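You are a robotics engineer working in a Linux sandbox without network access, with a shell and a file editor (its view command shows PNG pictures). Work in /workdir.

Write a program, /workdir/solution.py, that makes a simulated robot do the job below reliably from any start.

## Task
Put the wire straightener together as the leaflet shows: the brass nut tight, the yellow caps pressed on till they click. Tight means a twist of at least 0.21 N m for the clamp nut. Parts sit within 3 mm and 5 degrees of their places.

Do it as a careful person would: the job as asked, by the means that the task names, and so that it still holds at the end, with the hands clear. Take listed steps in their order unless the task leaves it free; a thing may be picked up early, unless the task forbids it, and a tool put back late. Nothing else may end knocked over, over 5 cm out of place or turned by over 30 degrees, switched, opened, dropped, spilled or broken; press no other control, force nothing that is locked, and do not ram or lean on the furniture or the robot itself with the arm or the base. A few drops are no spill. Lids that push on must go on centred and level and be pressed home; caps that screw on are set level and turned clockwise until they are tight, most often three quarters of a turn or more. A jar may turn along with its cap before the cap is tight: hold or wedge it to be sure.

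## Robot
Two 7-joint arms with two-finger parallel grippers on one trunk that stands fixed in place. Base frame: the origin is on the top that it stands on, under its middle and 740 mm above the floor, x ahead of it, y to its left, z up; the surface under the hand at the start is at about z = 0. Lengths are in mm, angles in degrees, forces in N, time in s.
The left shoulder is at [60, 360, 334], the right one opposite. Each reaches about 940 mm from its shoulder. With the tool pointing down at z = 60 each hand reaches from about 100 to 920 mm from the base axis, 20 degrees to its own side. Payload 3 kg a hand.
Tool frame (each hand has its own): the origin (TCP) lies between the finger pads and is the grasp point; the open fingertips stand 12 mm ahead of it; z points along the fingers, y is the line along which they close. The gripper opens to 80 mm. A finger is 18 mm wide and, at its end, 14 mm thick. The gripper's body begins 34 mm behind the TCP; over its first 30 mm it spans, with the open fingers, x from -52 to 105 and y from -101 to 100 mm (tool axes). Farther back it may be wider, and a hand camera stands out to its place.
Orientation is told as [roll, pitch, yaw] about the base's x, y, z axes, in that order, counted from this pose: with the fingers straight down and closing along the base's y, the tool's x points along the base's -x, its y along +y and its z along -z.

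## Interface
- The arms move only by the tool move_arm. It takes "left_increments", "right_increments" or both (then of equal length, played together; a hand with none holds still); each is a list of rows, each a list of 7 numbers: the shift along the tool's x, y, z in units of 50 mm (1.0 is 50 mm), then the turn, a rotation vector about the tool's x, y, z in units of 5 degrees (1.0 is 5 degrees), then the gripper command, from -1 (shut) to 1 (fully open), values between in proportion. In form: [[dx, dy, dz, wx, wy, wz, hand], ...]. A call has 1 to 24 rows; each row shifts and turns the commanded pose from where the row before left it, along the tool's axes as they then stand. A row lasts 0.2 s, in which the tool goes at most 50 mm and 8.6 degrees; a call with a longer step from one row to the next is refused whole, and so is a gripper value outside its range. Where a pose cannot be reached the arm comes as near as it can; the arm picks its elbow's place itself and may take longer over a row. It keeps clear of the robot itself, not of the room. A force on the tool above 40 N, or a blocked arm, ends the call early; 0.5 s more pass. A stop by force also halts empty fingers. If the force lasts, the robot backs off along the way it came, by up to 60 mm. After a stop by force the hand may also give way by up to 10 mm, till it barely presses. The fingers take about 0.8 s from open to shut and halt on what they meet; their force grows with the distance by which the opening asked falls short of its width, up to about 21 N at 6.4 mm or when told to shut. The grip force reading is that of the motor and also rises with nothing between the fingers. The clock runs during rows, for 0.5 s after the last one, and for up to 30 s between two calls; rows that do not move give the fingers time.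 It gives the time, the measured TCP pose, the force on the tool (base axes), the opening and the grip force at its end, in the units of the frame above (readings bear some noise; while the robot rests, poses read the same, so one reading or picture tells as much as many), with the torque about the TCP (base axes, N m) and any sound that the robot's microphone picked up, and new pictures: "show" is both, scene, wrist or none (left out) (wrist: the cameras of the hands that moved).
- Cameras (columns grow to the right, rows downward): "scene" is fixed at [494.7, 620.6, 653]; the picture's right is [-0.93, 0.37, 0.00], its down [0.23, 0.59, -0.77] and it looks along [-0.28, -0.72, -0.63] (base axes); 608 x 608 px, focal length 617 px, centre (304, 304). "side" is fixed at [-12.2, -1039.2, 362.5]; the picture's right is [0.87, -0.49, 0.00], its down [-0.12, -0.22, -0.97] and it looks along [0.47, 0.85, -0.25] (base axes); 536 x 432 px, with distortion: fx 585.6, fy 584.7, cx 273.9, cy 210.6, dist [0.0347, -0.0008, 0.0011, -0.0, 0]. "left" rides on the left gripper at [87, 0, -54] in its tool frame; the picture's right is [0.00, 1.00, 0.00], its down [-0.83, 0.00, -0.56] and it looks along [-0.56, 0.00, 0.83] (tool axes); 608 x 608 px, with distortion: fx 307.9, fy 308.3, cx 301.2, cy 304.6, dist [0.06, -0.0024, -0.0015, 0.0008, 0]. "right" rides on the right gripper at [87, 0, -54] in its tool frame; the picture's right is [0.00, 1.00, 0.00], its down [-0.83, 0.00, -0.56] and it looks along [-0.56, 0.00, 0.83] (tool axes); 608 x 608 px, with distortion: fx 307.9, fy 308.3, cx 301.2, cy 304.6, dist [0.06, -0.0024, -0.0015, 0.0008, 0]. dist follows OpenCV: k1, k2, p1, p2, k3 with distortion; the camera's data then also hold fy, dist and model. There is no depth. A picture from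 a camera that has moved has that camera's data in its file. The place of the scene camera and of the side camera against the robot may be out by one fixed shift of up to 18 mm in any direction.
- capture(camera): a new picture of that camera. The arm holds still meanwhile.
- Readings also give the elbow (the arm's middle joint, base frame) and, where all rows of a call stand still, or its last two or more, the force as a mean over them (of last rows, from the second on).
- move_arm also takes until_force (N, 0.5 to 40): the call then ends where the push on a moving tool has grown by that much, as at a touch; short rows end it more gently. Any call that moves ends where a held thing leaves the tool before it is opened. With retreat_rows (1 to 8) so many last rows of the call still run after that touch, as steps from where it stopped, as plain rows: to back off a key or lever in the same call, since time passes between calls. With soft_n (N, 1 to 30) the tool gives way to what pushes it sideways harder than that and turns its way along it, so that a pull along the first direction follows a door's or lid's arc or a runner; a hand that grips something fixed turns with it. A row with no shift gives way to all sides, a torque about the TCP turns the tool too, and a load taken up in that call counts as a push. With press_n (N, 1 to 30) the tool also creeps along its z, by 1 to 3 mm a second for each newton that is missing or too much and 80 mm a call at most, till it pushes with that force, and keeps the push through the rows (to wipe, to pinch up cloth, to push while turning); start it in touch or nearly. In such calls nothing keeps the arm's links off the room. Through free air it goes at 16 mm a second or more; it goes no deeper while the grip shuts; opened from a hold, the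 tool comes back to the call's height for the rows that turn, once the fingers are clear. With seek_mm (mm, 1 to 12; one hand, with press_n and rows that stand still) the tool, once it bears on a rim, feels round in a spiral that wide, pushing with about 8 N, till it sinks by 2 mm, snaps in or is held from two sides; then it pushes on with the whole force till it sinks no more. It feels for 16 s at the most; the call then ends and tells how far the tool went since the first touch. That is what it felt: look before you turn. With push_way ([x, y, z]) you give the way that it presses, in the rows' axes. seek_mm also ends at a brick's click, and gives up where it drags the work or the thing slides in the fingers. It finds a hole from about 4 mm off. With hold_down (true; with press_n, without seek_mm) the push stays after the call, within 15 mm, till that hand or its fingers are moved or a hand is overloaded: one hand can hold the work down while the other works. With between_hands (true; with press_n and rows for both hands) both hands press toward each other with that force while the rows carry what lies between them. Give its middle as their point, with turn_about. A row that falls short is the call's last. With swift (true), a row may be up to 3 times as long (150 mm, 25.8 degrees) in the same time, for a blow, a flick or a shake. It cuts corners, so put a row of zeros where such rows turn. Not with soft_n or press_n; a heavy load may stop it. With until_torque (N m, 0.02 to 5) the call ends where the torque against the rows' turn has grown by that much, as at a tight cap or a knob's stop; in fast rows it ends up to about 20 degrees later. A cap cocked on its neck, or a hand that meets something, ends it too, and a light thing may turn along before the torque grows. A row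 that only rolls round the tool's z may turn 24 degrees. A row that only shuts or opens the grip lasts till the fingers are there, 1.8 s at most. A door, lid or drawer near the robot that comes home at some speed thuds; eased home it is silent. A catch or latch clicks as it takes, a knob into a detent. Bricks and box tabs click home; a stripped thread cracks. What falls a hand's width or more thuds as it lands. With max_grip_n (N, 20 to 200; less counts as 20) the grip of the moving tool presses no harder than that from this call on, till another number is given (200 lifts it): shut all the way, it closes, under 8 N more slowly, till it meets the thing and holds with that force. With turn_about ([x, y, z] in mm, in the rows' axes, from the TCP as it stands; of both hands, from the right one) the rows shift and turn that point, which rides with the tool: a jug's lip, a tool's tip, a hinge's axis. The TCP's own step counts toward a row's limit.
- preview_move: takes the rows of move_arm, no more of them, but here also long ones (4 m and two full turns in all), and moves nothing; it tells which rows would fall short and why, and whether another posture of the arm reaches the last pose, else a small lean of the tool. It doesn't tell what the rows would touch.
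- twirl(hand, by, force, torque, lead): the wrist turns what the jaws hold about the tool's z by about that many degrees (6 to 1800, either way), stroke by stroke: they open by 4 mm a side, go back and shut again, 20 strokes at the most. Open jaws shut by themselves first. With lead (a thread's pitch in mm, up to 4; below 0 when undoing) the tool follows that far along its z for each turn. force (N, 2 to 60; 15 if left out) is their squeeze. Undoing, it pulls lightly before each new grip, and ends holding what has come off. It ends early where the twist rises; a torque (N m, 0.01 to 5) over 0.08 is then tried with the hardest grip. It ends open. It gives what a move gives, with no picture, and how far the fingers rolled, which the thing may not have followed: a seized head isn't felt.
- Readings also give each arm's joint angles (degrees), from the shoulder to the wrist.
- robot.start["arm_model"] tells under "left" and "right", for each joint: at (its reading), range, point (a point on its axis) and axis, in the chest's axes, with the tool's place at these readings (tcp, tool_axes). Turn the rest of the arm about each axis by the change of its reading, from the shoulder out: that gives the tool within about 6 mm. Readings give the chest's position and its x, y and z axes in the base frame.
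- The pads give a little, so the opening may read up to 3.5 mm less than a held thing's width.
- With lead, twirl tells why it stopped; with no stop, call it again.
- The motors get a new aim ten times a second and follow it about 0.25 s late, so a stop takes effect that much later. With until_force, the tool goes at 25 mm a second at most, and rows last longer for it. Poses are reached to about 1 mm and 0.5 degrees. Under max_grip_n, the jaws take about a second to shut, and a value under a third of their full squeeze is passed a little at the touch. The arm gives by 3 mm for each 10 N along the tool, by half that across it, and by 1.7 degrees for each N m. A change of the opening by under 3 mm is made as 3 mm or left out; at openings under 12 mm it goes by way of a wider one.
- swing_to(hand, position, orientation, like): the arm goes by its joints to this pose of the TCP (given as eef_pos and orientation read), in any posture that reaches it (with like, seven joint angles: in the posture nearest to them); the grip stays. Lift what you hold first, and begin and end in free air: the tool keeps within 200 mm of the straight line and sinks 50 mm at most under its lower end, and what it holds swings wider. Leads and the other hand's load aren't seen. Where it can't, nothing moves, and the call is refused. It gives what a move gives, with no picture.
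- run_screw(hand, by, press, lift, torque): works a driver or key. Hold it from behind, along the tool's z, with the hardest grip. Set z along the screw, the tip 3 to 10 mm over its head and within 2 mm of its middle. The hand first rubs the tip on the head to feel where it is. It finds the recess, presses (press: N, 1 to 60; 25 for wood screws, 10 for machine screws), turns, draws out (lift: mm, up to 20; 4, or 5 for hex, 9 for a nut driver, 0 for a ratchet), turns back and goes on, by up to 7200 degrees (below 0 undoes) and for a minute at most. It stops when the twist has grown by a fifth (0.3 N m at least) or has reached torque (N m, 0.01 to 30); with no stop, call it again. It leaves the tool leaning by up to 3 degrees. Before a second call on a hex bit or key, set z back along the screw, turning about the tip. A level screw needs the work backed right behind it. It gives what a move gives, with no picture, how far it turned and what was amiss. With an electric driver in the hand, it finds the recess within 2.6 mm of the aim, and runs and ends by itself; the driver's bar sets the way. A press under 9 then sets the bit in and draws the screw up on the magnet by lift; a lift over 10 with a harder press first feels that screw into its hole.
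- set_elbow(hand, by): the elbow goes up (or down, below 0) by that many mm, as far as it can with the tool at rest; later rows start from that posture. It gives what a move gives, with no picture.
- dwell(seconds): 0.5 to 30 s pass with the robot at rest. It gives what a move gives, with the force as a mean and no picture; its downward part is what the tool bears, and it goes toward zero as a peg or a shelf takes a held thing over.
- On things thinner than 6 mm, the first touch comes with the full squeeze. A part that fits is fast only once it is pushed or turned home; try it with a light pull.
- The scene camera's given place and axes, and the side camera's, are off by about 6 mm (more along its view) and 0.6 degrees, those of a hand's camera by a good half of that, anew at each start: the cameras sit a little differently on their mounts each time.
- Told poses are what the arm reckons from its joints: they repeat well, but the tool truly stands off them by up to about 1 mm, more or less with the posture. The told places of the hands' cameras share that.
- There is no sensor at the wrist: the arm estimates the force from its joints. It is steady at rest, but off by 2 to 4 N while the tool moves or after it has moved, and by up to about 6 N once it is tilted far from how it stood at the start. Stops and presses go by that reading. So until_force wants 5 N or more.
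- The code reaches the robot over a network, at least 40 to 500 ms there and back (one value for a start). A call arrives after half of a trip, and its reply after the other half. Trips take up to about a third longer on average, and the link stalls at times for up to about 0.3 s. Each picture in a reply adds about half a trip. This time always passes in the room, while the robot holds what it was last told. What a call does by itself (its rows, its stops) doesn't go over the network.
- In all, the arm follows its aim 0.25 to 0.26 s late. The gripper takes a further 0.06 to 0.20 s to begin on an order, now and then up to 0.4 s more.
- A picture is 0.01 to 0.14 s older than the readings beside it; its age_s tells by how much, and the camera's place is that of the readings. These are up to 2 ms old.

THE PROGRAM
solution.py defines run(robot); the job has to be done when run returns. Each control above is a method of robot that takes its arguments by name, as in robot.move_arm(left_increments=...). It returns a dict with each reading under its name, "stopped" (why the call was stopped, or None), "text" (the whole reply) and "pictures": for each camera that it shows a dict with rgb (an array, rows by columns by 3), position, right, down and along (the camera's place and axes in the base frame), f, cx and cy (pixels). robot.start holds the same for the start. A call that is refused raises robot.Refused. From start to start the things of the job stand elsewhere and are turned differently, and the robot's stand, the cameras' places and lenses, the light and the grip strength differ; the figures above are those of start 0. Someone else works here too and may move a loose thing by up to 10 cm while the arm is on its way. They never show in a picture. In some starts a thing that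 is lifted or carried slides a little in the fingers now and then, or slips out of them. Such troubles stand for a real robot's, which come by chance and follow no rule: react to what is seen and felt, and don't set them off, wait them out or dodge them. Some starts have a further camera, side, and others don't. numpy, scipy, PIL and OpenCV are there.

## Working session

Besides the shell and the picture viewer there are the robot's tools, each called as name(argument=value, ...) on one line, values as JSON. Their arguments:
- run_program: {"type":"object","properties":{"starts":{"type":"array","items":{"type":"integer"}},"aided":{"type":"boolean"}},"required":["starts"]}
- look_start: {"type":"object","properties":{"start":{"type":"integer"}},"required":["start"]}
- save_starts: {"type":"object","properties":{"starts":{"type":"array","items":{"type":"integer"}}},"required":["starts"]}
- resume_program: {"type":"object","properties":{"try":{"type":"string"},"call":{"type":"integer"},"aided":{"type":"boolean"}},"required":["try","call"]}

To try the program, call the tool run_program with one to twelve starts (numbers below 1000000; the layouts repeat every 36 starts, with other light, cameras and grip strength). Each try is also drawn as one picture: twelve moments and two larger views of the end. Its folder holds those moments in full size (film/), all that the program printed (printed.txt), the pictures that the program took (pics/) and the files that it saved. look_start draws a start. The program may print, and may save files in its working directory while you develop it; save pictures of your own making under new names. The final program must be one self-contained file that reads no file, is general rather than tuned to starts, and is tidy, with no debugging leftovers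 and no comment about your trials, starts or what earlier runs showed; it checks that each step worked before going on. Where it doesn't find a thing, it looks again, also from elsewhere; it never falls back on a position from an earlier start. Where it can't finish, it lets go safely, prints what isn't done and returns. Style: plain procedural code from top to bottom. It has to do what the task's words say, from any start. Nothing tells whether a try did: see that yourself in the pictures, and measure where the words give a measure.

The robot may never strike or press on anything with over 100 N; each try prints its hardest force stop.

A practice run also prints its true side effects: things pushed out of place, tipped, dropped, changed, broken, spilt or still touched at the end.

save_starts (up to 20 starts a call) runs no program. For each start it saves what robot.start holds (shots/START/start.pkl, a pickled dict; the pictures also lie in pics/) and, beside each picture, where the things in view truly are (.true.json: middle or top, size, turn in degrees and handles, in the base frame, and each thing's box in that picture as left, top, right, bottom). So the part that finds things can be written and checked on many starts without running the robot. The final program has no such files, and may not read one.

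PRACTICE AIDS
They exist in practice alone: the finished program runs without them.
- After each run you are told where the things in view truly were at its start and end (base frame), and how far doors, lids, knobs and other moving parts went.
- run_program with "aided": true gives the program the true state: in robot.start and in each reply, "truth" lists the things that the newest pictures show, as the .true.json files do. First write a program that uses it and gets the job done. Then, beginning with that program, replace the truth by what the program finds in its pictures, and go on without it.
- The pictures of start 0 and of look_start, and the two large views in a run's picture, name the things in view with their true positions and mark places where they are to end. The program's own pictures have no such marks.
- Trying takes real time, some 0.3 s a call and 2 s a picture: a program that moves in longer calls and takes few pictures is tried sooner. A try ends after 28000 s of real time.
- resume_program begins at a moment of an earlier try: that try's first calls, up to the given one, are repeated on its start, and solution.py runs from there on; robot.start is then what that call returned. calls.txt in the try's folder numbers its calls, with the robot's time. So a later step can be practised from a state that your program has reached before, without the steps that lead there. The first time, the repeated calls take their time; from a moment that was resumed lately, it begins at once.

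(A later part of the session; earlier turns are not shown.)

```bash
cd /workdir && cat src/60_plan.py src/70_handle.py src/90_run.py
```

```text
# ---------------------------------------------------------------- planning

CARRY_HEIGHT = 78.0
ROUND = {"nut": 31.0, "roller": 40.0, "cap": 22.0}
RELAY_COST = 150.0


def turns_of(kind):
    """The turns about its upright axis after which a part looks the same."""
    return range(0, 360, 15) if kind in ROUND else {"guide": (0, 180), "slide": (0,)}[kind]


def grips_of(kind, lean=0, rough=False):
    """Ways to hold a part: the tool's pose in the part's frame, and the width between the fingers.

    Rough ways do for moving a part out of a tight place, but not for fitting it.
    """
    if kind == "slide":
        sides = [(-17, 0, 28, yaw, 74) for yaw in (0, 180)]
        if rough:
            sides += [(-17, y, 28, yaw, 10) for y in (-32, 32) for yaw in range(0, 360, 30)]
    elif kind == "guide":
        sides = [(0, 0, 30, 90, 16), (0, 0, 30, 0, 28)]
        if rough:
            sides += [(0, 0, 30, yaw, 27) for yaw in (65, 115)]
    else:
        z = {"nut": 31, "roller": 14, "cap": 16.5}[kind]
        sides = [(x, 0, z, 0, ROUND[kind]) for x in ((0, -4, 4) if rough else (0,))]
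    dip = 6 * np.cos(np.radians(lean)) + 9 * np.sin(np.radians(lean)) - 12
    floor = 14.5 if kind == "slide" else 2
    return [SimpleNamespace(pose=frame(x, y, max(z - 6, floor + 12 + dip), yaw, -lean) @ frame(z=6) @ DOWN,
                            width=float(across), lean=lean) for x, y, z, yaw, across in sides]


def hand_room(tools, opening, blocks):
    balls = place_balls(tools, hand_balls(opening)).reshape(-1, 4)
    return min(gap_to_blocks(balls, blocks), gap_to_leaflet(balls) - 6, gap_to_trunk(balls) + 2)


def follow(hand, q, tools):
    """The postures in which the tool passes these poses, as far as it gets."""
    path = []
    for tool in tools:
        q, there = inverse(hand, q, tool, rounds=8)
        if not there[0]:
            break
        path.append(q[0])


def best_way(hand, kind, pose, grip, gaps, but=None):
    """The easiest straight way down to a grip on a part at this pose, with the jaws wider by one of the gaps."""
    x, y = pose[:2, 3] - S.model[hand]["point"][0][:2]
    if np.hypot(x, y) > 830:
        return None
    blocks = obstacles(but)
    heights = np.linspace(0, CARRY_HEIGHT - pose[2, 3], 7) / np.cos(np.radians(grip.lean))
    options = []
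    for turn in turns_of(kind):
        tool = pose @ frame(yaw=turn) @ grip.pose
        line = np.array([tool @ frame(z=-h) for h in heights])
        for gap in gaps:
            room = hand_room(line, grip.width + gap, blocks)
            if room > 1.2:
                wrist = wrap(yaw_of(tool) - np.degrees(np.arctan2(y, x)))
                cost = 3 * (gaps[0] - gap) + 60 / min(room, 12) + abs(wrist) / 20 + S.random.random() * S.whim
                options.append(SimpleNamespace(cost=cost, turn=turn, line=line, opening=grip.width + gap))
                break
    ways = []
    for way in sorted(options, key=lambda option: option.cost):
        for q in postures(hand, way.line[0])[:3]:
            path = follow(hand, q, way.line)
            if len(path) >= 6 and not shunned(hand, path[-1]):
                balls = hand_balls(way.opening)
                things, robot = arm_gaps(hand, path, balls[balls[:, 3] > 7.5], blocks, PARKED)
                if things > 1 and robot > -1:
                    way.q, way.cost = path[-1], way.cost + awkwardness(hand, path).max() + max(0, 50 - robot) / 3
                    ways.append(way)
                    break
        if len(ways) == 3:
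            break
    return min(ways, key=lambda w: w.cost, default=None)


def way_to_take(hand, part, grip):
    gaps = [gap for gap in (24, 14, 8) if grip.width + gap <= 80] or [80 - grip.width]
    return best_way(hand, part.kind, part.pose, grip, gaps, part)


def way_to_put(hand, kind, pose, grip, but=None):
    return best_way(hand, kind, pose, grip, (6,), but)


def plans_for(parts, endings):
    """Ways to take one of the parts with a hand and a grip with which it can be fitted."""
    plans = []
    for hand, grip, put in endings:
        for part in parts:
            take = way_to_take(hand, part, grip)
            if take:
                cost = take.cost + put.cost + 10 * (np.abs(joints(hand) - PARKED).max() < 8)
                plans.append(SimpleNamespace(cost=cost, hand=hand, part=part, grip=grip, take=take, put=put, spot=None))
    return plans


def free_spots(part):
    """Places on the table with much room round them, the most central first."""
    blocks = obstacles(part)
    reach = 65 if part.kind == "slide" else 22
    spots = []
    for x, y in grid(np.arange(140, 520, 20), np.arange(-420, 421, 20)):
        ball = np.array([[x, y, 0, reach]])
        room = min(gap_to_blocks(ball, blocks), gap_to_leaflet(ball) - 30, gap_to_trunk(ball) - 60)
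        if room > 8:
            spots.append((np.hypot(x - 330, y) / 12 - min(room, 30), x, y))
    return [(x, y) for _, x, y in sorted(spots)]


def relay_for(parts, endings):
    """A way to move one of the parts to a free place from which it can be fitted."""
    for lean in (0, 14, 22, 29, 35):
        takes = [(way_to_take(hand, part, grip), hand, part, grip)
                 for part in parts for hand in HANDS for grip in grips_of(part.kind, lean, True)]
        for take, hand, part, grip in sorted((t for t in takes if t[0]), key=lambda t: t[0].cost):
            for x, y in free_spots(part)[:40:4]:
                for yaw in [0] if part.kind in ROUND else (0, 90, 180, -90):
                    spot = frame(x, y, 0, yaw)
                    put = way_to_put(hand, part.kind, spot, grip, part)
                    if put and put.cost < 90 and can_go_on(part, spot, endings):
                        return SimpleNamespace(cost=take.cost + put.cost + RELAY_COST, hand=hand, part=part, grip=grip,
                                               take=take, put=put, spot=spot)
    return None


def can_go_on(part, spot, endings):
    pose, part.pose = part.pose, spot
    possible = any(plan.cost < RELAY_COST for plan in plans_for([part], endings))
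    part.pose = pose
    return possible


def make_plan(kind, seat):
    """Which part to take with which hand, and where to bring it: to its seat or first to a free place."""
    parts = [part for part in S.loose if part.kind == kind]
    endings = [(hand, grip, way_to_put(hand, kind, S.plate @ seat, grip)) for hand in HANDS for grip in grips_of(kind)]
    endings = [ending for ending in endings if ending[2]]
    plans = plans_for(parts, endings)
    if endings and min((plan.cost for plan in plans), default=np.inf) > RELAY_COST + 40:
        plans += filter(None, [relay_for(parts, endings)])
    return min(plans, key=lambda plan: plan.cost, default=None)


# ---------------------------------------------------------------- taking and putting down

def relocate(view, part):
    """Measures a loose part anew; tells whether it is still about where it was, and forgets it otherwise."""
    before = part.pose
    take_stock(view)
    view.screens = obstacles(part)
    if len(find_edges(view, SHAPES[part.kind], before, 1)[0]) >= 15:
        turn = 0 if part.kind in ROUND else 3
        part.pose, share = fit(view, SHAPES[part.kind], before, [3, 3, 0.4, 0, 0, turn], [12, 7, 4, 2])
        print('    relocate', part.kind, round(share, 2), step_between(before, part.pose).round(1)[[0, 1, 2, 5]]) #D
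        if share < 0.45:
            forget(part)
    return any(p is part for p in S.loose)


def load_of(part):
    """A held part as balls in the tool frame."""
    if part.kind == "slide":
        balls = grid([-23, 0, 23], np.linspace(-50, 50, 6), [7], [8])
    else:
        balls = grid([-10, 0, 10], [-10, 0, 10], [8], [10 if part.kind == "roller" else 8])
    return np.c_[apply(np.linalg.inv(part.grip), balls[:, :3]), balls[:, 3]]


def holding(part):
    return abs(width(part.hand) - part.width) < 4


def take(plan):
    """Picks the plan's part up; tells whether it is in the hand."""
    hand, part, way = plan.hand, plan.part, plan.take
    park(OTHER[hand])
    set_jaws(hand, way.opening)
    if not travel(hand, way.q):
        return False
    hover = tool_pose(hand)
    grip = frame(yaw=way.turn) @ plan.grip.pose
    for back in (28, 0):
        found = relocate(look(hand), part)
        line = np.array([part.pose @ grip @ frame(z=-h) for h in (0, 14, 28)])
        if (not found or hand_room(line, way.opening, obstacles(part)) < -1
                or move(hand, line[0] @ frame(z=-back), 15, until_force=12)):
            print('    broken off', found) #D
            move(hand, hover)
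            return False
    set_jaws(hand, 0)
    print('    grip', width(hand), S.reading[hand + '_grip_force']) #D
    part.hand, part.grip, part.width = hand, grip, width(hand)
    forget(part)
    if -5 < part.width - plan.grip.width < 2:
        S.held = [part]
    else:
        set_jaws(hand, way.opening)
    move(hand, hover)
    return bool(S.held) and holding(part)


def in_hand(view, part):
    """Measures how a held part sits in the fingers. It counts as shifted or tipped only if sinking doesn't explain it."""
    loose = [2, 0.7, 1, 0.1, 1.5, 1.0 * (part.kind == "slide")]
    sliding = loose if part.kind == "slide" else [0, 0.7, 1.5, 0, 0, 0]
    trials = [(sunk, 0, sliding, 0) for sunk in (0, 3, 6, 9)]
    trials += [(sunk, tipped, loose, 0.2) for tipped in (0, 7, -7, 16, -16, 26, -26) for sunk in (0, 4)]
    best, pose = 0.35, view.tool @ np.linalg.inv(part.grip)
    for sunk, tipped, doubt, handicap in trials:
        start = view.tool @ frame(z=sunk, pitch=tipped) @ np.linalg.inv(part.grip)
        fitted, share = fit(view, SHAPES[part.kind], start, doubt, [8, 5, 3, 2], part.grip)
        if share - handicap > best + 0.05:
            best, pose = share - handicap, fitted
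        if best > 0.7:
            break
    print('    in hand', round(best, 2), step_between(np.eye(4), np.linalg.inv(view.tool) @ pose @ part.grip).round(1), width(view.hand)) #D
    part.grip = np.linalg.inv(pose) @ view.tool


def let_go(part):
    """Opens the jaws a little and backs the hand out of reach of everything."""
    hand = part.hand
    set_jaws(hand, min(80, part.width + 7))
    S.held = []
    tool = tool_pose(hand)
    move(hand, tool @ frame(z=min(-30, (tool[2, 3] - CARRY_HEIGHT - 12) / -tool[2, 2])))


def put_down(part, spot, way):
    """Stands a held part on a free place of the table."""
    hand = part.hand
    if not travel(hand, way.q):
        return False
    in_hand(look(hand), part)
    goal = way.line[0]
    low = apply(goal @ np.linalg.inv(part.grip), np.zeros(3))[2]
    move(hand, raised(goal, 8 - low), 15)
    move(hand, raised(goal, -2 - low), 2.5, until_force=6)
    if not holding(part):
        return False
    part.pose = tool_pose(hand) @ np.linalg.inv(part.grip)
    part.pose = frame(*part.pose[:2, 3], 0, yaw_of(S.plate if part.kind in ROUND else part.pose))
    let_go(part)
    S.loose.append(part)
    take_stock(look(hand))
    return True


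def set_aside(part):
    """Gets rid of a held part on the nearest free place; tells whether that worked."""
    upright = part.grip.copy()
    grip = SimpleNamespace(pose=upright, width=part.width, lean=np.degrees(np.arccos(min(1, -upright[2, 2]))))
    here = tool_pose(part.hand)
    for x, y in sorted(free_spots(part)[:60:3], key=lambda spot: np.hypot(*(spot - here[:2, 3]))):
        spot = frame(x, y, 0, yaw_of(here @ np.linalg.inv(part.grip)))
        way = way_to_put(part.hand, part.kind, spot, grip)
        if way and holding(part) and put_down(part, spot, way):
            return True
    return False


# ---------------------------------------------------------------- fitting parts

# How far above its seat a part first meets the plate's fittings, and how far above it comes to rest.
ENTRY = {"slide": 25.0, "nut": 12.0, "roller": 25.0, "cap": 9.0, "guide": 12.0}
REST = {"slide": 0.0, "nut": 8.0, "roller": 0.0, "cap": 1.8, "guide": 0.0}
PITCH = 1.25


def plate_in(view):
    """The plate's pose as this picture shows it, with the parts that are on it."""
    into_plate = np.linalg.inv(S.plate)
    shape = SHAPES["plate"] + [(apply(into_plate @ part.pose, corners), colour, least)
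                               for part in S.fitted for corners, colour, least in SHAPES[part.kind]]
    pose, share = fit(view, shape, S.plate, [1.5, 1.5, 1, 0.15, 0.15, 0.3], [6, 3, 2])
    print('    plate', round(share, 2), step_between(S.plate, pose).round(1)) #D
    return pose


def height_over(hand, goal):
    return tool_pose(hand)[2, 3] - goal[2, 3]


def lower_onto(part, seat):
    """Lines the held part up with its seat by eye and lowers it; tells whether it went on."""
    hand, kind = part.hand, part.kind
    for first in (True, False):
        view = look(hand)
        if first:
            in_hand(view, part)
        whole = lathed((0, 20), (16, 20)) if kind == "roller" else body(kind)
        cover(view, view.hidden, apply(view.tool @ np.linalg.inv(part.grip), whole), 4)
        goal = plate_in(view) @ seat @ part.grip
        if move(hand, raised(goal, ENTRY[kind] + 5), 12, until_force=15) or not holding(part):
            return False
    move(hand, raised(goal, REST[kind] + 2), 4, until_force=12)
    press(hand, 8, 6)
    print('    rest', step_between(goal, tool_pose(hand)).round(1)[:3], S.reading[hand + '_wrist_force']) #D
    if holding(part) and height_over(hand, goal) > REST[kind] + 2:
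        press(hand, 10, seek_mm=4)
        print('    seek', step_between(goal, tool_pose(hand)).round(1)[:3], S.reading[hand + '_wrist_force']) #D
    return holding(part) and height_over(hand, goal) < REST[kind] + 2


def height_seen(hand, kind, seat, guess):
    """How far above its seat a picture shows a part, if it clearly does, and the seat's pose in that picture."""
    view = look(hand)
    seat = plate_in(view) @ seat
    view.screens = obstacles()
    pose, share = fit(view, SHAPES[kind], raised(seat, guess), [0.3, 0.3, 4, 0, 0, 0], [10, 6, 4, 2])
    print('    seen', kind, round(share, 2), step_between(seat, pose).round(1)[:3]) #D
    return (step_between(seat, pose)[2] if share > 0.4 else None), seat


def push_home(hand, kind, seat, force):
    """Presses on a part's top with the fingertips; tells how far above its seat it then stands."""
    top = frame(-17, 0, 12) if kind == "slide" else frame(z=HEIGHT[kind])
    touch = frame(*(seat @ top)[:3, 3], yaw_of(tool_pose(hand))) @ frame(z=12) @ DOWN
    move(hand, raised(touch, 25))
    set_jaws(hand, 16 if kind == "roller" else 0)
    move(hand, raised(touch, -6), 4, until_force=8)
    if height_over(hand, touch) > -4:
        press(hand, min(force, 30))
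        if force > 30:
            play(hand, [[0, 0, 0.02, 0, 0, 0]] * 6)
    height = height_over(hand, touch)
    print('    pushed', kind, force, round(height, 1), S.reading[hand + '_wrist_force']) #D
    move(hand, raised(touch, 25))
    set_jaws(hand, 45)
    return height


def tighten(part, seat):
    """Runs the nut down its thread; tells whether the twist rose as asked with the nut on the slide."""
    hand, height, torque = part.hand, REST["nut"], 0.35
    for _ in range(8):
        stopped = note_reply(S.robot.twirl(hand=hand, by=1800, force=15, torque=torque, lead=PITCH)) or ""
        S.opening[hand] = width(hand)
        print('    twirl', S.reading['fingers rolled'], S.reading['strokes']) #D
        if height < 0.6:
            torque = max(0.27, torque - 0.04)
        height = max(0, height - PITCH * abs(S.reading["fingers rolled"]) / 360)
        seen, place = height_seen(hand, "nut", seat, height)
        height = height if seen is None else seen
        if "torque asked" in stopped and height < 1.5:
            return True
        move(hand, frame(*raised(place, height + 31)[:3, 3], yaw_of(tool_pose(hand))) @ DOWN, 3)
        if "torque asked" in stopped:
            note_reply(S.robot.twirl(hand=hand, by=-360, force=15, lead=-PITCH))
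    return False


def bring_to_seat(part, seat, way):
    """Sets a held part on its seat; tells whether it got there."""
    hand = part.hand
    if not travel(hand, way.q):
        return False
    hover = tool_pose(hand)
    turn = wrap(yaw_of(hover @ np.linalg.inv(part.grip)) - yaw_of(S.plate @ seat))
    turned = seat @ frame(yaw=min(turns_of(part.kind), key=lambda t: abs(wrap(t - turn))))
    S.clicked = False
    for _ in range(3):
        if lower_onto(part, turned):
            return True
        move(hand, hover, 10)
        if not holding(part):
            break
    return False


def make_fast(part, seat):
    """Screws or presses a part home as its kind needs and lets go of it; tells whether it then sits right."""
    hand, kind = part.hand, part.kind
    tight = kind != "nut" or tighten(part, seat)
    if kind == "cap":
        press(hand, 30)
        print('    pressed', S.reading[hand + '_wrist_force']) #D
    let_go(part)
    height, place = height_seen(hand, kind, seat, 0)
    if kind == "cap":
        for force in (30, 40, 40):
            if not S.clicked:
                height = push_home(hand, kind, place, force)
        tight = S.clicked
    if height is None or abs(height) > 1.2:
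        height = push_home(hand, kind, place, 15)
    part.pose = S.plate @ seat
    S.fitted.append(part)
    return tight and abs(height) < 2


# ---------------------------------------------------------------- the job

def all_found():
    return not any(map(missing, COUNT))


def look_round(hand, place):
    """Takes stock round a place from several sides, till no part is missing."""
    for yaw, tilt in ((0, 0), (0, 30), (70, 0), (-70, 0), (70, 30), (-70, 30)):
        goal = frame(*place[:2, 3], 0, pitch=tilt) @ frame(yaw=yaw) @ frame(-50, 0, 250) @ DOWN
        for eye in (hand, OTHER[hand]):
            if not all_found() and go_to(eye, goal):
                take_stock(look(eye))
                hand = eye
                break
    print('    looked round', {k: missing(k) for k in COUNT if missing(k)}) #D


def search(kind):
    for hand in HANDS:
        sweep(hand, SWEEP + WIDER_SWEEP, lambda: not missing(kind))


def install(kind, seat):
    S.shunned = []
    for attempt in range(8):
        S.whim = 15.0 * attempt
        if not any(part.kind == kind for part in S.loose):
            search(kind)
        plan = make_plan(kind, seat)
        if plan is None:
            print('  no plan') #D
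            _mark('noplan') #D
            return False
        hand, part = plan.hand, plan.part
        print('  plan', kind, hand, round(plan.cost), part.pose[:2, 3].round(), 'lean', plan.grip.lean, 'w', plan.grip.width, None if plan.spot is None else plan.spot[:2, 3]) #D
        if take(plan):
            if plan.spot is not None:
                put_down(part, plan.spot, plan.put)
            elif bring_to_seat(part, seat, plan.put):
                return make_fast(part, seat)
        if S.held and holding(part) and not set_aside(part):
            _mark('trouble') #D
            return False
        if S.held:
            print('  LOST', kind, tool_pose(hand)[:3, 3].round(), width(hand)) #D
            _mark('lost') #D
            S.held = []
            set_jaws(hand, 60)
            look(hand) #D
            move(hand, raised(tool_pose(hand), max(0, CARRY_HEIGHT + 30 - tool_pose(hand)[2, 3])))
        if not all_found():
            take_stock(look(hand))
            look_round(hand, tool_pose(hand))
    return False


def begin(robot):
    S.robot, S.reading = robot, robot.start
    S.model = {h: {k: np.array(v) for k, v in robot.start["arm_model"][h].items()} for h in HANDS}
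    S.chest = np.array(robot.start["chest position"], float)
    S.opening = {h: 80.0 for h in HANDS}
    S.mount = {h: told_mount(h) for h in HANDS}
    S.tint = {}
    S.random, S.whim = np.random.default_rng(0), 0.0
    S.plate = S.leaflet = None
    S.loose, S.held, S.fitted = [], [], []
    S.clicked, S.shunned = False, []


def assemble(first=0):
    for number, (kind, seat) in list(enumerate(STEPS))[first:]:
        _mark('step%d' % number) #D
        if not install(kind, frame(*seat)):
            return f"the {kind} could not be fitted; {len(STEPS) - number} parts are not in place"
    return None


def run(robot):
    begin(robot)
    trouble = survey() or assemble()
    for hand in HANDS:
        park(hand)
    print(f"Not done: {trouble}." if trouble else "The wire straightener is assembled.")
```

```bash
cd /workdir && cat dev/wrap.py dev/off.py dev/resume.py dev/calls.py dev/v.py dev/build.py; ls dev runs | head -150
```

```text
import pickle as _pk, time as _tm, traceback as _tb
_run = run
_LOG = []
class _Spy:
    def __init__(s, r): s.r = r; s.start = r.start; s.Refused = r.Refused
    def __getattr__(s, name):
        def f(**kw):
            try: out = getattr(s.r, name)(**kw)
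            except s.r.Refused as e:
                _LOG.append((name, kw, 'REFUSED ' + str(e))); print('   refused', name, str(e)[:100]); raise
            rec = dict(out); rec['pictures'] = {c: {k: v for k, v in p.items() if k != 'rgb'} | {'png': cv2.imencode('.png', p['rgb'])[1]} for c, p in out['pictures'].items()}
            _LOG.append((name, kw, rec)); return out
        return f
import builtins as _bi
_TXT = []
def print(*a):
    n = sum(1 for l in _LOG if l[0] not in ('note', 'start') and not isinstance(l[2], str))
    _TXT.append('%4d %5.0f ' % (n, S.reading['clock']) + ' '.join(map(str, a))); _note('print', _TXT[-1])
def _note(*a): _LOG.append(('note', a, None))
def _mark(label):
    n = sum(1 for l in _LOG if l[0] not in ('note', 'start') and not isinstance(l[2], str))
    _note('state', label, n, _pk.dumps({k: ({**v, 'pictures': {}} if k == 'reading' else v) for k, v in vars(S).items() if k != 'robot'}))
def _restore(robot):
    import base64, zlib
    vars(S).update(_pk.loads(zlib.decompress(base64.b64decode(_STATE)))); S.robot = robot
def run(robot):
    np.set_printoptions(suppress=True, linewidth=200); t = _tm.time(); c = _tm.process_time()
    _LOG.append(('start', {}, {k: v for k, v in robot.start.items() if k != 'pictures'}))
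    try: _run(_Spy(robot))
    finally:
        _pk.dump(_LOG, open('log.pkl', 'wb')); open('dbg.txt', 'w').write('\n'.join(_TXT) + '\n'); _bi.print(_TXT[-1] if _TXT else '', 'real %.0f s, cpu %.0f s' % (_tm.time() - t, _tm.process_time() - c))
import sys; sys.path.insert(0,'dev')
import pickle, glob, json, time
from v import *
from prog import *
import prog
np.set_printoptions(precision=2,suppress=True,linewidth=170)
class Fake:
    pass
def unpng(p):
    q=dict(p); q['rgb']=cv2.imdecode(p['png'],1); return q
def setup(run):
    L=load(run); st=dict(L[0][2]); st['pictures']={}
    for h in HANDS:
        j=json.load(open(f'runs/{run}/pics/000_{h}.json')); st['pictures'][h]=j
    R=Fake(); R.start=st; begin(R); return L,R
def views(run):
    L,R=setup(run); out=[]; notes=[]
    for i,(name,kw,r) in enumerate(L[1:],1):
        if name=='note': notes.append(kw); continue
        if name=='capture':
            h=kw['camera']
            if h not in HANDS: continue
            R.capture=lambda camera,r=r:{'pictures':{camera:unpng(r['pictures'][camera])}}
            v=look(h); v.i=i; v.reading=S.reading; v.notes=notes; notes=[]; out.append(v)
        elif isinstance(r,dict) and 'left_eef_pos' in r: S.reading=r
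    return out
def truth(run):
    n=int(run.split('start')[1])%36
    return pickle.load(open('dev/lay.pkl','rb'))[n]
def img(v,mask=False):
    im=np.clip(v.rgb,0,255).astype(np.uint8).copy()
    if mask:
        c,_=cv2.findContours(v.hidden,cv2.RETR_LIST,cv2.CHAIN_APPROX_NONE); cv2.drawContours(im,c,-1,(255,0,0),1)
    return im
def draw(v,items,s=1,box=None,mask=False,reach=2):
    im=img(v,mask); U=[]
    if s!=1: im=cv2.resize(im,None,fx=s,fy=s,interpolation=cv2.INTER_CUBIC)
    for shape,pose in items:
        if isinstance(shape,str): shape=SHAPES[shape]
        P,N,E=find_edges(v,shape,pose,reach); u=project(v,apply(pose,P)); U.append(u)
        ok=np.abs(((u-E)*N).sum(1))<1
        for z,o in zip((u+.5)*s,ok): cv2.circle(im,(int(z[0]),int(z[1])),0 if s<3 else 1,(0,255,0) if o else (255,0,255),-1)
    if box:
        c=np.vstack(U).mean(0) if len(np.vstack(U)) else np.array([304,304]); x,y=np.clip(c-box,0,608-2*box).astype(int)*s; im=im[y:y+2*box*s,x:x+2*box*s]
    return im
NAME={'roller slide':'slide','grooved roller':'roller','wire guide':'guide','clamp nut':'nut','stud cap':'cap'}
def tparts(run):
    return [SimpleNamespace(kind=NAME[t['name']],pose=frame(t['centre'][0],t['centre'][1],0,t['yaw']+90*(NAME[t['name']]=='slide'))) for t in truth(run)['things'] if t['name'] in NAME]
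def tleaf(run):
    t=[t for t in truth(run)['things'] if t['name']=='leaflet'][0]
    return frame(*t['centre'][:2],0,t['yaw']+90)@frame(-96.5)
def xyy(p): return None if p is None else np.r_[p[:3,3],yaw_of(p)].round(1)
def state(run,label):
    m=[l[1] for l in load(run) if l[0]=='note' and l[1][0]=='state' and l[1][1]==label][0]
    d=pickle.loads(m[3]); vars(S).update(d); return m[2]
def rviews(run,parent,label):
    """views of a resumed run"""
    L,R=setup('013_start0'); state(parent,label); L=load(run); out=[]
    for i,(name,kw,r) in enumerate(L[1:],1):
        if name=='capture' and kw['camera'] in HANDS:
            R.capture=lambda camera,r=r:{'pictures':{camera:unpng(r['pictures'][camera])}}
            v=look(kw['camera']); v.i=i; v.reading=S.reading; out.append(v)
        elif isinstance(r,dict) and 'left_eef_pos' in r: S.reading=r
    return out
def view_at(run,calls):
    """views of the capture calls with these numbers (as in dbg.txt)"""
    L,R=setup(run); n=0; out={}
    for name,kw,r in L[1:]:
        if name=='note':
            if kw[0]=='state': vars(S).update({k:v for k,v in pickle.loads(kw[3]).items() if k!='reading'})
            continue
        if isinstance(r,str): continue
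        n+=1
        if name=='capture':
            if n in calls and kw['camera'] in HANDS:
                R.capture=lambda camera,r=r:{'pictures':{camera:unpng(r['pictures'][camera])}}
                v=look(kw['camera']); v.reading=S.reading; v.mount=dict(S.mount); v.plate=S.plate; v.fitted=list(S.fitted); v.loose=list(S.loose); out[n]=v
        elif 'left_eef_pos' in r: S.reading=r
        if n>=max(calls): break
    return [out[c] for c in calls]
def use(v): S.reading=v.reading; S.mount=v.mount; S.plate=v.plate; S.fitted=v.fitted; S.loose=v.loose
import sys,pickle,base64,zlib,subprocess
run,label=sys.argv[1:3]
L=pickle.load(open(f'runs/{run}/log.pkl','rb'))
M=[l[1] for l in L if l[0]=='note' and l[1][0]=='state']
m=[m for m in M if m[1]==label]
if not m: print([(m[1],m[2]) for m in M]); sys.exit()
m=m[0]
open('/tmp/state.py','w').write('_STATE=%r\n'%base64.b64encode(zlib.compress(m[3])))
subprocess.run(['python3','dev/build.py','dbg','/tmp/state.py',*sys.argv[3:]]); off=int(open(f'runs/{run}/calls.txt').read().strip().split('\n')[-1].split()[0])-sum(1 for l in L if l[0] not in('note','start') and not isinstance(l[2],str)); print('call',m[2]+off)
import sys; sys.path.insert(0,'dev')
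from off import *
run,a,b=sys.argv[1],int(sys.argv[2]),int(sys.argv[3])
L,R=setup(run); n=0
for name,kw,r in L[1:]:
    if name=='note' or isinstance(r,str): continue
    n+=1
    if 'left_eef_pos' not in r: continue
    h=kw.get('hand') or ('left' if 'left_increments' in kw else 'right')
    if a<=n<=b:
        rows=np.array(kw.get(h+'_increments',[[0]*7])); S.reading=r; T=tool_pose(h)
        print(n,name[:5],h[0],len(rows),(rows[:,:3].sum(0)*50).round(1),{k:v for k,v in kw.items() if 'incr' not in k and k not in('hand','like','position','orientation')} or '',r[h+'_eef_pos'],np.round(r[h+'_orientation']).astype(int),'F',r[h+'_wrist_force'],'w',r[h+'_gripper_width'],(r['stopped'] or '')[-60:])
import pickle,numpy as np,cv2
def load(run): return pickle.load(open(f'runs/{run}/log.pkl','rb'))
def tile(ims,cols,name='dev/a.png'):
    h=max(i.shape[0] for i in ims); w=max(i.shape[1] for i in ims)
    rows=(len(ims)+cols-1)//cols
    o=np.zeros((rows*h,cols*w,3),np.uint8)
    for k,i in enumerate(ims): o[k//cols*h:k//cols*h+i.shape[0],k%cols*w:k%cols*w+i.shape[1]]=i
    cv2.imwrite(name,o[:,:,::-1])
def crop(im,c,r,s):
    M=np.array([[s,0,s*(r-c[0])],[0,s,s*(r-c[1])]],float)
    return cv2.warpAffine(im,M,(int(2*r*s),int(2*r*s)),flags=cv2.INTER_CUBIC)
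def bright(im,g=1.5): return np.clip(im*g,0,255).astype(np.uint8)
import sys,glob,re
src=''.join(open(f).read() for f in sorted(glob.glob('src/*.py')))
clean=''.join(l for l in src.splitlines(True) if not l.rstrip().endswith('#D'))
open('dev/prog.py','w').write(src+'\ndef _note(*a): pass\ndef _mark(*a): pass\n')
if len(sys.argv)>1:
    extra=''.join(open(f).read() for f in sys.argv[2:])
    open('solution.py','w').write(src+'\n'+extra+open('dev/wrap.py').read())
else: open('solution.py','w').write(clean.rstrip()+'\n')
compile(open('solution.py').read(),'solution.py','exec')
dev:
a.png
b.png
build.py
c.png
calls.py
cam0.py
cover.py
geo.pkl
geo.py
geo2.py
geo3.py
geo4.py
inhand.py
kin0.py
lay.pkl
lay.py
lib0.py
off.py
ov.py
ov0.png
ov1.png
ov2.png
plan_all.py
prog.py
rep.py
rests.py
resume.py
t1.py
t10.py
t2.py
t3.py
t4.py
t5.py
t6.py
t7.py
t8.py
t9.py
v.py
wrap.py

runs:
003_start0
004_start0
005_start0
006_start0
007_start0
008_start0
009_start0
010_start0
011_start0
012_start0
012_start29
012_start6
013_start0
013_start1
013_start2
013_start3
013_start4
013_start5
014_start4
015_start4
016_start4
017_start4
018_start4
019_start4
020_start4
021_start0
021_start1
021_start2
021_start3
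021_start5
021_start6
022_start2
023_start1
024_start0
024_start1
024_start10
024_start11
024_start2
024_start3
024_start4
024_start5
024_start6
024_start7
024_start8
024_start9
025_start12
025_start13
025_start14
025_start15
025_start16
025_start17
025_start18
025_start19
025_start20
025_start21
025_start22
025_start23
```

```bash
cd /workdir && for s in 12 13 14 22; do echo == $s; grep -n -E "plan|LOST|broken|barred|refused|looked|!|relocate" runs/025_start$s/dbg.txt | grep -v "snap" | tail -28 | cut -c1-170; done
```

```text
== 12
199: 534  1164     relocate cap 1.0 [ 0.1 -0.3  0.1  0. ]
200: 536  1167     relocate cap 1.0 [-0.6 -0.   0.2  0. ]
202: 541  1175     looked round {}
203: 541  1175   plan cap left 145 [101. -45.] lean 0 w 22.0 None
204: 541  1175    refused swing_to it found no way there; nothing moved
205: 543  1182     relocate cap 1.0 [ 0.2 -0.1  0.1  0. ]
206: 545  1186     relocate cap 1.0 [-0.5 -0.1  0.1  0. ]
208: 550  1193     looked round {}
209: 550  1193   plan cap left 135 [101. -45.] lean 0 w 22.0 None
210: 550  1193    refused swing_to it found no way there; nothing moved
211: 552  1201     relocate cap 1.0 [-0.3 -0.2 -0.   0. ]
212: 554  1204     relocate cap 1.0 [-0.4 -0.1  0.2  0. ]
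214: 559  1212     looked round {}
215: 559  1212   plan cap left 164 [101. -45.] lean 0 w 22.0 None
216: 560  1216    refused swing_to it found no way there; nothing moved
217: 562  1220     relocate cap 1.0 [-0.  -0.5  0.   0. ]
218: 564  1224     relocate cap 1.0 [-0.7 -0.   0.1  0. ]
220: 569  1230     looked round {}
221: 569  1230   plan cap left 158 [101. -45.] lean 0 w 22.0 None
222: 569  1230    refused swing_to it found no way there; nothing moved
223: 571  1237     relocate cap 0.98 [-0.4  0.3  0.   0. ]
224: 573  1241     relocate cap 1.0 [-0.2 -0.4  0.4  0. ]
226: 578  1248     looked round {}
227: 578  1248   plan cap left 162 [101. -45.] lean 0 w 22.0 None
228: 578  1248    refused swing_to it found no way there; nothing moved
229: 580  1254     relocate cap 1.0 [-0.3 -0.1  0.1  0. ]
230: 582  1258     relocate cap 1.0 [-0.5 -0.3  0.1  0. ]
232: 587  1265     looked round {}
== 13
51: 187   424     relocate roller 0.96 [-0.5  0.4 -0.5  0. ]
53: 190   429       ! stopped in row 4 (right hand): the held thing left the tool; the commanded pose is now the measured one []
54: 190   429   LOST roller [126. 114.  90.] 0.0
55: 194   432     looked round {}
56: 194   432   plan roller right 54 [125. 114.] lean 0 w 40.0 None
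57: 200   443     relocate roller 1.0 [-0.3  0.7 -0.3  0. ]
58: 202   446     relocate roller 0.99 [ 0.2  0.3 -0.2  0. ]
66: 222   472   plan roller left 139 [350. 432.] lean 0 w 40.0 None
67: 230   488    refused swing_to it found no way there; nothing moved
68: 232   493     relocate roller 0.98 [-0.7  0.2  0.1  0. ]
69: 234   496     relocate roller 0.99 [-0.2 -0.2  0.1  0. ]
77: 251   519   plan roller left 294 [196. 375.] lean 14 w 40.0 [380. -80.]
78: 260   542     relocate roller 1.0 [-1.6  1.3 -0.   0. ]
79: 262   546     relocate roller 0.93 [ 0.2 -0.2 -0.1  0. ]
82: 277   566   plan roller left 56 [380. -80.] lean 0 w 40.0 None
83: 281   571     relocate roller 0.8 [ 0.3  0.1 -0.3  0. ]
84: 283   574     relocate roller 1.0 [-0.2  0.1  0.   0. ]
86: 286   579       ! stopped in row 4 (left hand): the held thing left the tool; the commanded pose is now the measured one []
87: 286   579   LOST roller [380. -80.  85.] 0.0
88: 290   582     looked round {}
89: 290   582   plan roller right 67 [380. -85.] lean 0 w 40.0 None
90: 299   595     relocate roller 0.92 [ 0.7 -0.5 -0.   0. ]
91: 301   598     relocate roller 0.96 [-0.  -0.2 -0.4  0. ]
99: 316   618   plan roller right 224 [125. 250.] lean 22 w 40.0 [380. -80.]
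100: 320   631     relocate roller 0.99 [-0.1  0.7 -0.2  0. ]
101: 322   634     relocate roller 0.82 [-0.4  0.5 -0.4  0. ]
103: 335   654     looked round {}
104: 335   654   no plan
== 14
207: 543  1277     relocate guide 0.26 [-4.9  0.2  0.   0.2]
208: 543  1277     broken off False
209: 545  1279     looked round {}
210: 545  1279   plan guide right 48 [178. 130.] lean 0 w 16.0 None
211: 550  1286     relocate guide 0.32 [ 2.1 -1.8 -0.  -1.6]
212: 550  1286     broken off False
213: 561  1300     looked round {}
214: 561  1300   plan guide right 44 [174. 136.] lean 0 w 16.0 None
215: 567  1309     relocate guide 0.27 [-5.3 -0.9  0.   1. ]
216: 567  1309     broken off False
217: 569  1310     looked round {}
218: 569  1310   plan guide right 34 [178. 130.] lean 0 w 16.0 None
219: 574  1318     relocate guide 0.3 [ 2.  -2.6 -0.  -1.9]
220: 574  1318     broken off False
221: 584  1331     looked round {}
222: 584  1331   plan guide right 73 [174. 136.] lean 0 w 16.0 None
223: 596  1349     relocate guide 0.26 [6.8 0.2 0.  0.5]
224: 596  1349     broken off False
225: 598  1351     looked round {}
226: 598  1351   plan guide right 66 [173. 142.] lean 0 w 28.0 None
227: 606  1363     relocate guide 0.66 [-12.   -2.6   0.   -1. ]
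228: 608  1366     relocate guide 0.27 [-0.6 -0.7 -0.1 -0.1]
229: 608  1366     broken off False
230: 610  1368     looked round {}
231: 610  1368   plan guide right 93 [178. 130.] lean 0 w 16.0 None
232: 616  1377     relocate guide 0.29 [ 1.6 -1.4 -0.  -0.5]
233: 616  1377     broken off False
234: 627  1391     looked round {}
== 22
79: 271   595   plan roller right 48 [400.  20.] lean 0 w 40.0 None
80: 274   600     relocate roller 0.99 [-0.6 -0.1  0.2  0. ]
81: 276   604     relocate roller 1.0 [ 0.4  0.4 -0.   0. ]
89: 292   627   plan cap left 29 [ 309. -363.] lean 0 w 22.0 None
90: 301   648     relocate cap 1.0 [0.8 0.1 0.1 0. ]
91: 303   651     relocate cap 1.0 [-0.3  0.2  0.1  0. ]
93: 308   661       ! stopped (left hand): the held thing left the tool; the commanded pose is now the measured one ['heard: thud']
94: 308   661   LOST cap [ 284. -230.   98.] 0.0
95: 311   664       !  ['heard: thud']
96: 349   719     looked round {'cap': 1}
97: 349   719   plan cap left 23 [ 389. -354.] lean 0 w 22.0 None
98: 354   729     relocate cap 1.0 [0.8 0.9 0.1 0. ]
99: 356   732     relocate cap 1.0 [-0.7  0.4  0.1  0. ]
105: 370   756       ! stopped in row 8 (left hand): it sank and bears again, or is held from two sides; the commanded pose is now th []
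111: 375   763   plan cap left 20 [ 392. -209.] lean 0 w 22.0 None
112: 379   771     relocate cap 1.0 [0.4 1.  0.1 0. ]
113: 381   774     relocate cap 1.0 [-0.1  0.4  0.1  0. ]
118: 391   789       ! stopped in row 3 (left hand): the force on the tool changed by as much as was asked; the commanded pose now li []
120: 393   794       ! stopped in row 8 (left hand): it sank and bears again, or is held from two sides; the commanded pose is now th []
126: 398   801   plan cap right 30 [380. -46.] lean 0 w 22.0 None
127: 406   816     relocate cap 1.0 [0.2 1.  0.  0. ]
128: 408   819     relocate cap 1.0 [0.1 0.3 0.3 0. ]
138: 423   843   plan cap left 49 [ 180. -251.] lean 0 w 22.0 None
139: 429   856    refused swing_to it found no way there; nothing moved
140: 431   862     relocate cap 1.0 [0.7 1.  0.  0. ]
141: 433   865     relocate cap 1.0 [-0.2  0.   0.2  0. ]
147: 445   890       ! stopped in row 8 (left hand): it sank and bears again, or is held from two sides; the commanded pose is now th []
153: 508   984   no plan
```

```bash
cd /workdir && export OMP_NUM_THREADS=1; sed -n 185,204p runs/025_start12/dbg.txt | cut -c1-170; python3 dev/calls.py 025_start12 532 546; echo; sed -n 98,104p runs/025_start13/dbg.txt; python3 dev/calls.py 025_start13 316 335; echo;  sed -n 180,208p runs/025_start14/dbg.txt | cut -c1-170; python3 dev/calls.py 025_start22 300 312
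```

```text
 507  1108   plan cap left 116 [100. -45.] lean 0 w 22.0 None
 514  1122    refused swing_to it found no way there; nothing moved
 516  1128     relocate cap 1.0 [ 0.1 -0.5  0.1  0. ]
 518  1131     relocate cap 1.0 [-0.6  0.1  0.2  0. ]
 520  1135     grip 0.0 31.6
 523  1139     looked round {}
 523  1139   plan cap left 123 [101. -45.] lean 0 w 22.0 None
 523  1139    refused swing_to it found no way there; nothing moved
 525  1146     relocate cap 0.96 [-0.2 -0.2  0.   0. ]
 527  1149     relocate cap 1.0 [-0.1 -0.3  0.1  0. ]
 529  1153     grip 0.0 34.8
 532  1156     looked round {}
 532  1156   plan cap left 139 [101. -45.] lean 0 w 22.0 None
 532  1156    refused swing_to it found no way there; nothing moved
 534  1164     relocate cap 1.0 [ 0.1 -0.3  0.1  0. ]
 536  1167     relocate cap 1.0 [-0.6 -0.   0.2  0. ]
 538  1172     grip 0.0 33.5
 541  1175     looked round {}
 541  1175   plan cap left 145 [101. -45.] lean 0 w 22.0 None
 541  1175    refused swing_to it found no way there; nothing moved
533 move_ l 18 [ 0.8 -0.2  0.1]  [100.5, -44.9, 94.3] [0 0 0] F [1.3, 0.4, -2.0] w 45.8 
535 move_ l 4 [-0.4 -0.4 49.7] {'until_force': 12} [101.5, -45.3, 44.5] [0 0 0] F [1.0, -1.2, 0.2] w 45.8 
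537 move_ l 2 [ 1.2 -0.  27.7] {'until_force': 12} [100.5, -45.6, 34.6] [0 0 0] F [-0.2, -1.3, -0.1] w 45.8 
538 move_ l 2 [0. 0. 0.]  [100.5, -45.5, 34.7] [0 0 0] F [-0.2, -1.4, -0.1] w 0.0 
539 move_ l 2 [0. 0. 0.]  [100.5, -45.5, 34.7] [0 0 0] F [-0.2, -1.4, -0.1] w 46.0 
540 move_ l 3 [  0.    0.6 -59.6]  [99.9, -44.6, 93.6] [0 0 0] F [0.9, -0.2, 0.3] w 46.0 
542 move_ l 18 [-0.6 -0.2 -0.9]  [101.1, -44.5, 94.6] [0 0 0] F [2.1, -1.0, -0.1] w 46.0 
544 move_ l 4 [ 0.3 -0.6 50. ] {'until_force': 12} [100.4, -45.5, 44.8] [0 0 0] F [0.7, -1.5, -2.7] w 46.0 
546 move_ l 2 [ 0.1  0.3 28.1] {'until_force': 12} [100.5, -45.7, 38.0] [0 0 0] F [-0.4, 0.3, -0.2] w 46.0 

 316   618     seen roller 0.91 [ 0.2 -0.1  0.1]
 316   618   plan roller right 224 [125. 250.] lean 22 w 40.0 [380. -80.]
 320   631     relocate roller 0.99 [-0.1  0.7 -0.2  0. ]
 322   634     relocate roller 0.82 [-0.4  0.5 -0.4  0. ]
 324   638     grip 0.0 18.4
 335   654     looked round {}
 335   654   no plan
317 move_ r 2 [0. 0. 0.]  [277.5, 67.8, 88.5] [  0   0 180] F [-0.2, 0.4, 0.1] w 64.3 
318 swing r 1 [0 0 0]  [215.4, 148.4, 83.8] [ -6  -8 152] F [0.9, 0.7, 0.1] w 64.3 
319 swing r 1 [0 0 0]  [144.1, 218.0, 94.1] [  0 -22 120] F [-0.1, 0.4, -0.2] w 64.3 
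321 move_ r 4 [-0.2 -0.2 56. ] {'until_force': 12} [134.0, 236.0, 42.4] [  0 -22 120] F [-0.7, -0.1, 0.4] w 64.3 
323 move_ r 2 [-0.9  0.1 28.9] {'until_force': 12} [130.3, 242.8, 24.6] [  0 -22 120] F [-0.4, 0.7, 0.5] w 64.3 
324 move_ r 2 [0. 0. 0.]  [130.1, 242.6, 24.3] [  0 -22 120] F [-0.6, 1.8, 0.0] w 0.0 
325 move_ r 2 [0. 0. 0.]  [130.2, 242.6, 24.3] [  0 -22 120] F [-0.4, 1.8, -0.1] w 63.9 
326 move_ r 4 [ -0.1   0.2 -75.3]  [143.8, 217.7, 94.5] [  0 -22 120] F [-0.7, 2.0, 0.9] w 63.9 
328 swing r 1 [0 0 0]  [314.6, 165.5, 228.3] [  0 -15 102] F [-0.9, 1.8, -0.1] w 63.9 
329 swing r 1 [0 0 0]  [421.5, 29.3, 378.0] [ 0 -8 81] F [-0.1, -0.6, -0.3] w 63.9 
330 swing r 1 [0 0 0]  [423.2, -149.3, 517.6] [-1 -3 56] F [0.8, -0.7, 1.3] w 63.9 
331 swing r 1 [0 0 0]  [311.8, -315.2, 617.9] [ 0  0 30] F [0.1, 0.4, 0.8] w 63.9 
332 swing r 1 [0 0 0]  [396.1, -135.0, 540.8] [ 9  6 26] F [-0.2, 1.1, 1.0] w 63.9 
333 swing r 1 [0 0 0]  [364.5, 69.0, 411.9] [11 18 17] F [0.6, 0.8, 3.1] w 63.9 
334 swing r 1 [0 0 0]  [225.4, 217.6, 241.4] [ 0 30  0] F [0.6, 0.5, 1.3] w 63.9 

 481  1176     looked round {}
 481  1176   plan guide right 30 [184. 132.] lean 0 w 28.0 None
 485  1182     relocate guide 0.48 [-1.7  4.8 -0.1 -1.4]
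 487  1185     relocate guide 0.28 [ 1.4  0.4 -0.  -0.1]
 487  1185     broken off False
 494  1194     looked round {}
 494  1194   plan guide right 33 [175. 136.] lean 0 w 28.0 None
 496  1197     relocate guide 0.23 [-1.3 -1.7 -0.1 -2.8]
 496  1197     broken off False
 500  1200     looked round {}
 500  1200   plan guide right 47 [298. 292.] lean 0 w 16.0 None
 506  1209     relocate guide 1.0 [ 1.   1.7 -0.1  1.8]
 508  1213     relocate guide 0.97 [-0.2  0.3 -0.4  0.7]
 510  1217     grip 15.4 27.2
 515  1223     in hand 0.73 [-0.   0.1 -0.2 -0.  -0.  -0. ] 15.4
 515  1223     plate 0.49 [ 1.  -0.3 -0.1 -0.1 -0.1  0. ]
 517  1226     plate 0.4 [ 0.6  0.1 -0.  -0.   0.1  0.2]
 519  1229       ! stopped in row 4 (right hand): the force on the tool changed by as much as was asked; the commanded pose now l []
 520  1231     rest [ 0.3  0.  -5.2] [-3.2, 2.4, 1.0]
 521  1249     seek [ 0.5 -0.4  0.1] [-5.1, 4.8, 7.8]
 525  1253     plate 0.48 [ 0.6  0.1  0.1 -0.1 -0.1  0.1]
 525  1253     seen guide 0.51 [-0.3  0.  -0.6]
 525  1253   plan guide right 23 [175. 136.] lean 0 w 16.0 None
 530  1261     relocate guide 0.29 [-5.3 -0.7  0.   0.2]
 530  1261     broken off False
 538  1270     looked round {}
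 538  1270   plan guide right 29 [174. 136.] lean 0 w 16.0 None
 543  1277     relocate guide 0.26 [-4.9  0.2  0.   0.2]
 543  1277     broken off False
300 swing l 1 [0 0 0]  [309.2, -361.8, 94.0] [  0   0 -75] F [1.8, 1.7, -0.1] w 46.2 
302 move_ l 4 [-0.9  0.6 49.4] {'until_force': 12} [310.1, -362.7, 44.6] [  0   0 -75] F [0.5, 0.1, -0.7] w 46.2 
304 move_ l 2 [ 0.5 -0.2 28. ] {'until_force': 12} [310.0, -362.4, 16.4] [  0   0 -75] F [-0.3, 1.4, -0.4] w 46.2 
305 move_ l 2 [0. 0. 0.]  [310.0, -362.4, 16.6] [  0   0 -75] F [-0.3, 1.3, -0.3] w 21.0 
306 move_ l 4 [  0.8  -0.6 -77.4]  [309.0, -361.7, 92.5] [  0   0 -75] F [0.2, 1.8, -0.1] w 21.0 
307 swing l 1 [0 0 0]  [296.9, -288.7, 96.8] [  0   0 -71] F [0.1, 1.9, 1.7] w 21.0 
308 swing l 1 [0 0 0]  [283.9, -230.5, 98.2] [  0  -1 -68] F [-0.9, 1.3, -0.1] w 0.0 ng left the tool; the commanded pose is now the measured one
309 move_ l 2 [0. 0. 0.]  [283.8, -231.1, 98.0] [  0  -1 -67] F [-0.9, 1.6, 0.0] w 60.5 
311 move_ l 1 [ -0.1   0.  -10. ]  [283.7, -230.7, 107.9] [  0  -1 -67] F [0.4, 1.2, 0.3] w 60.5 
```

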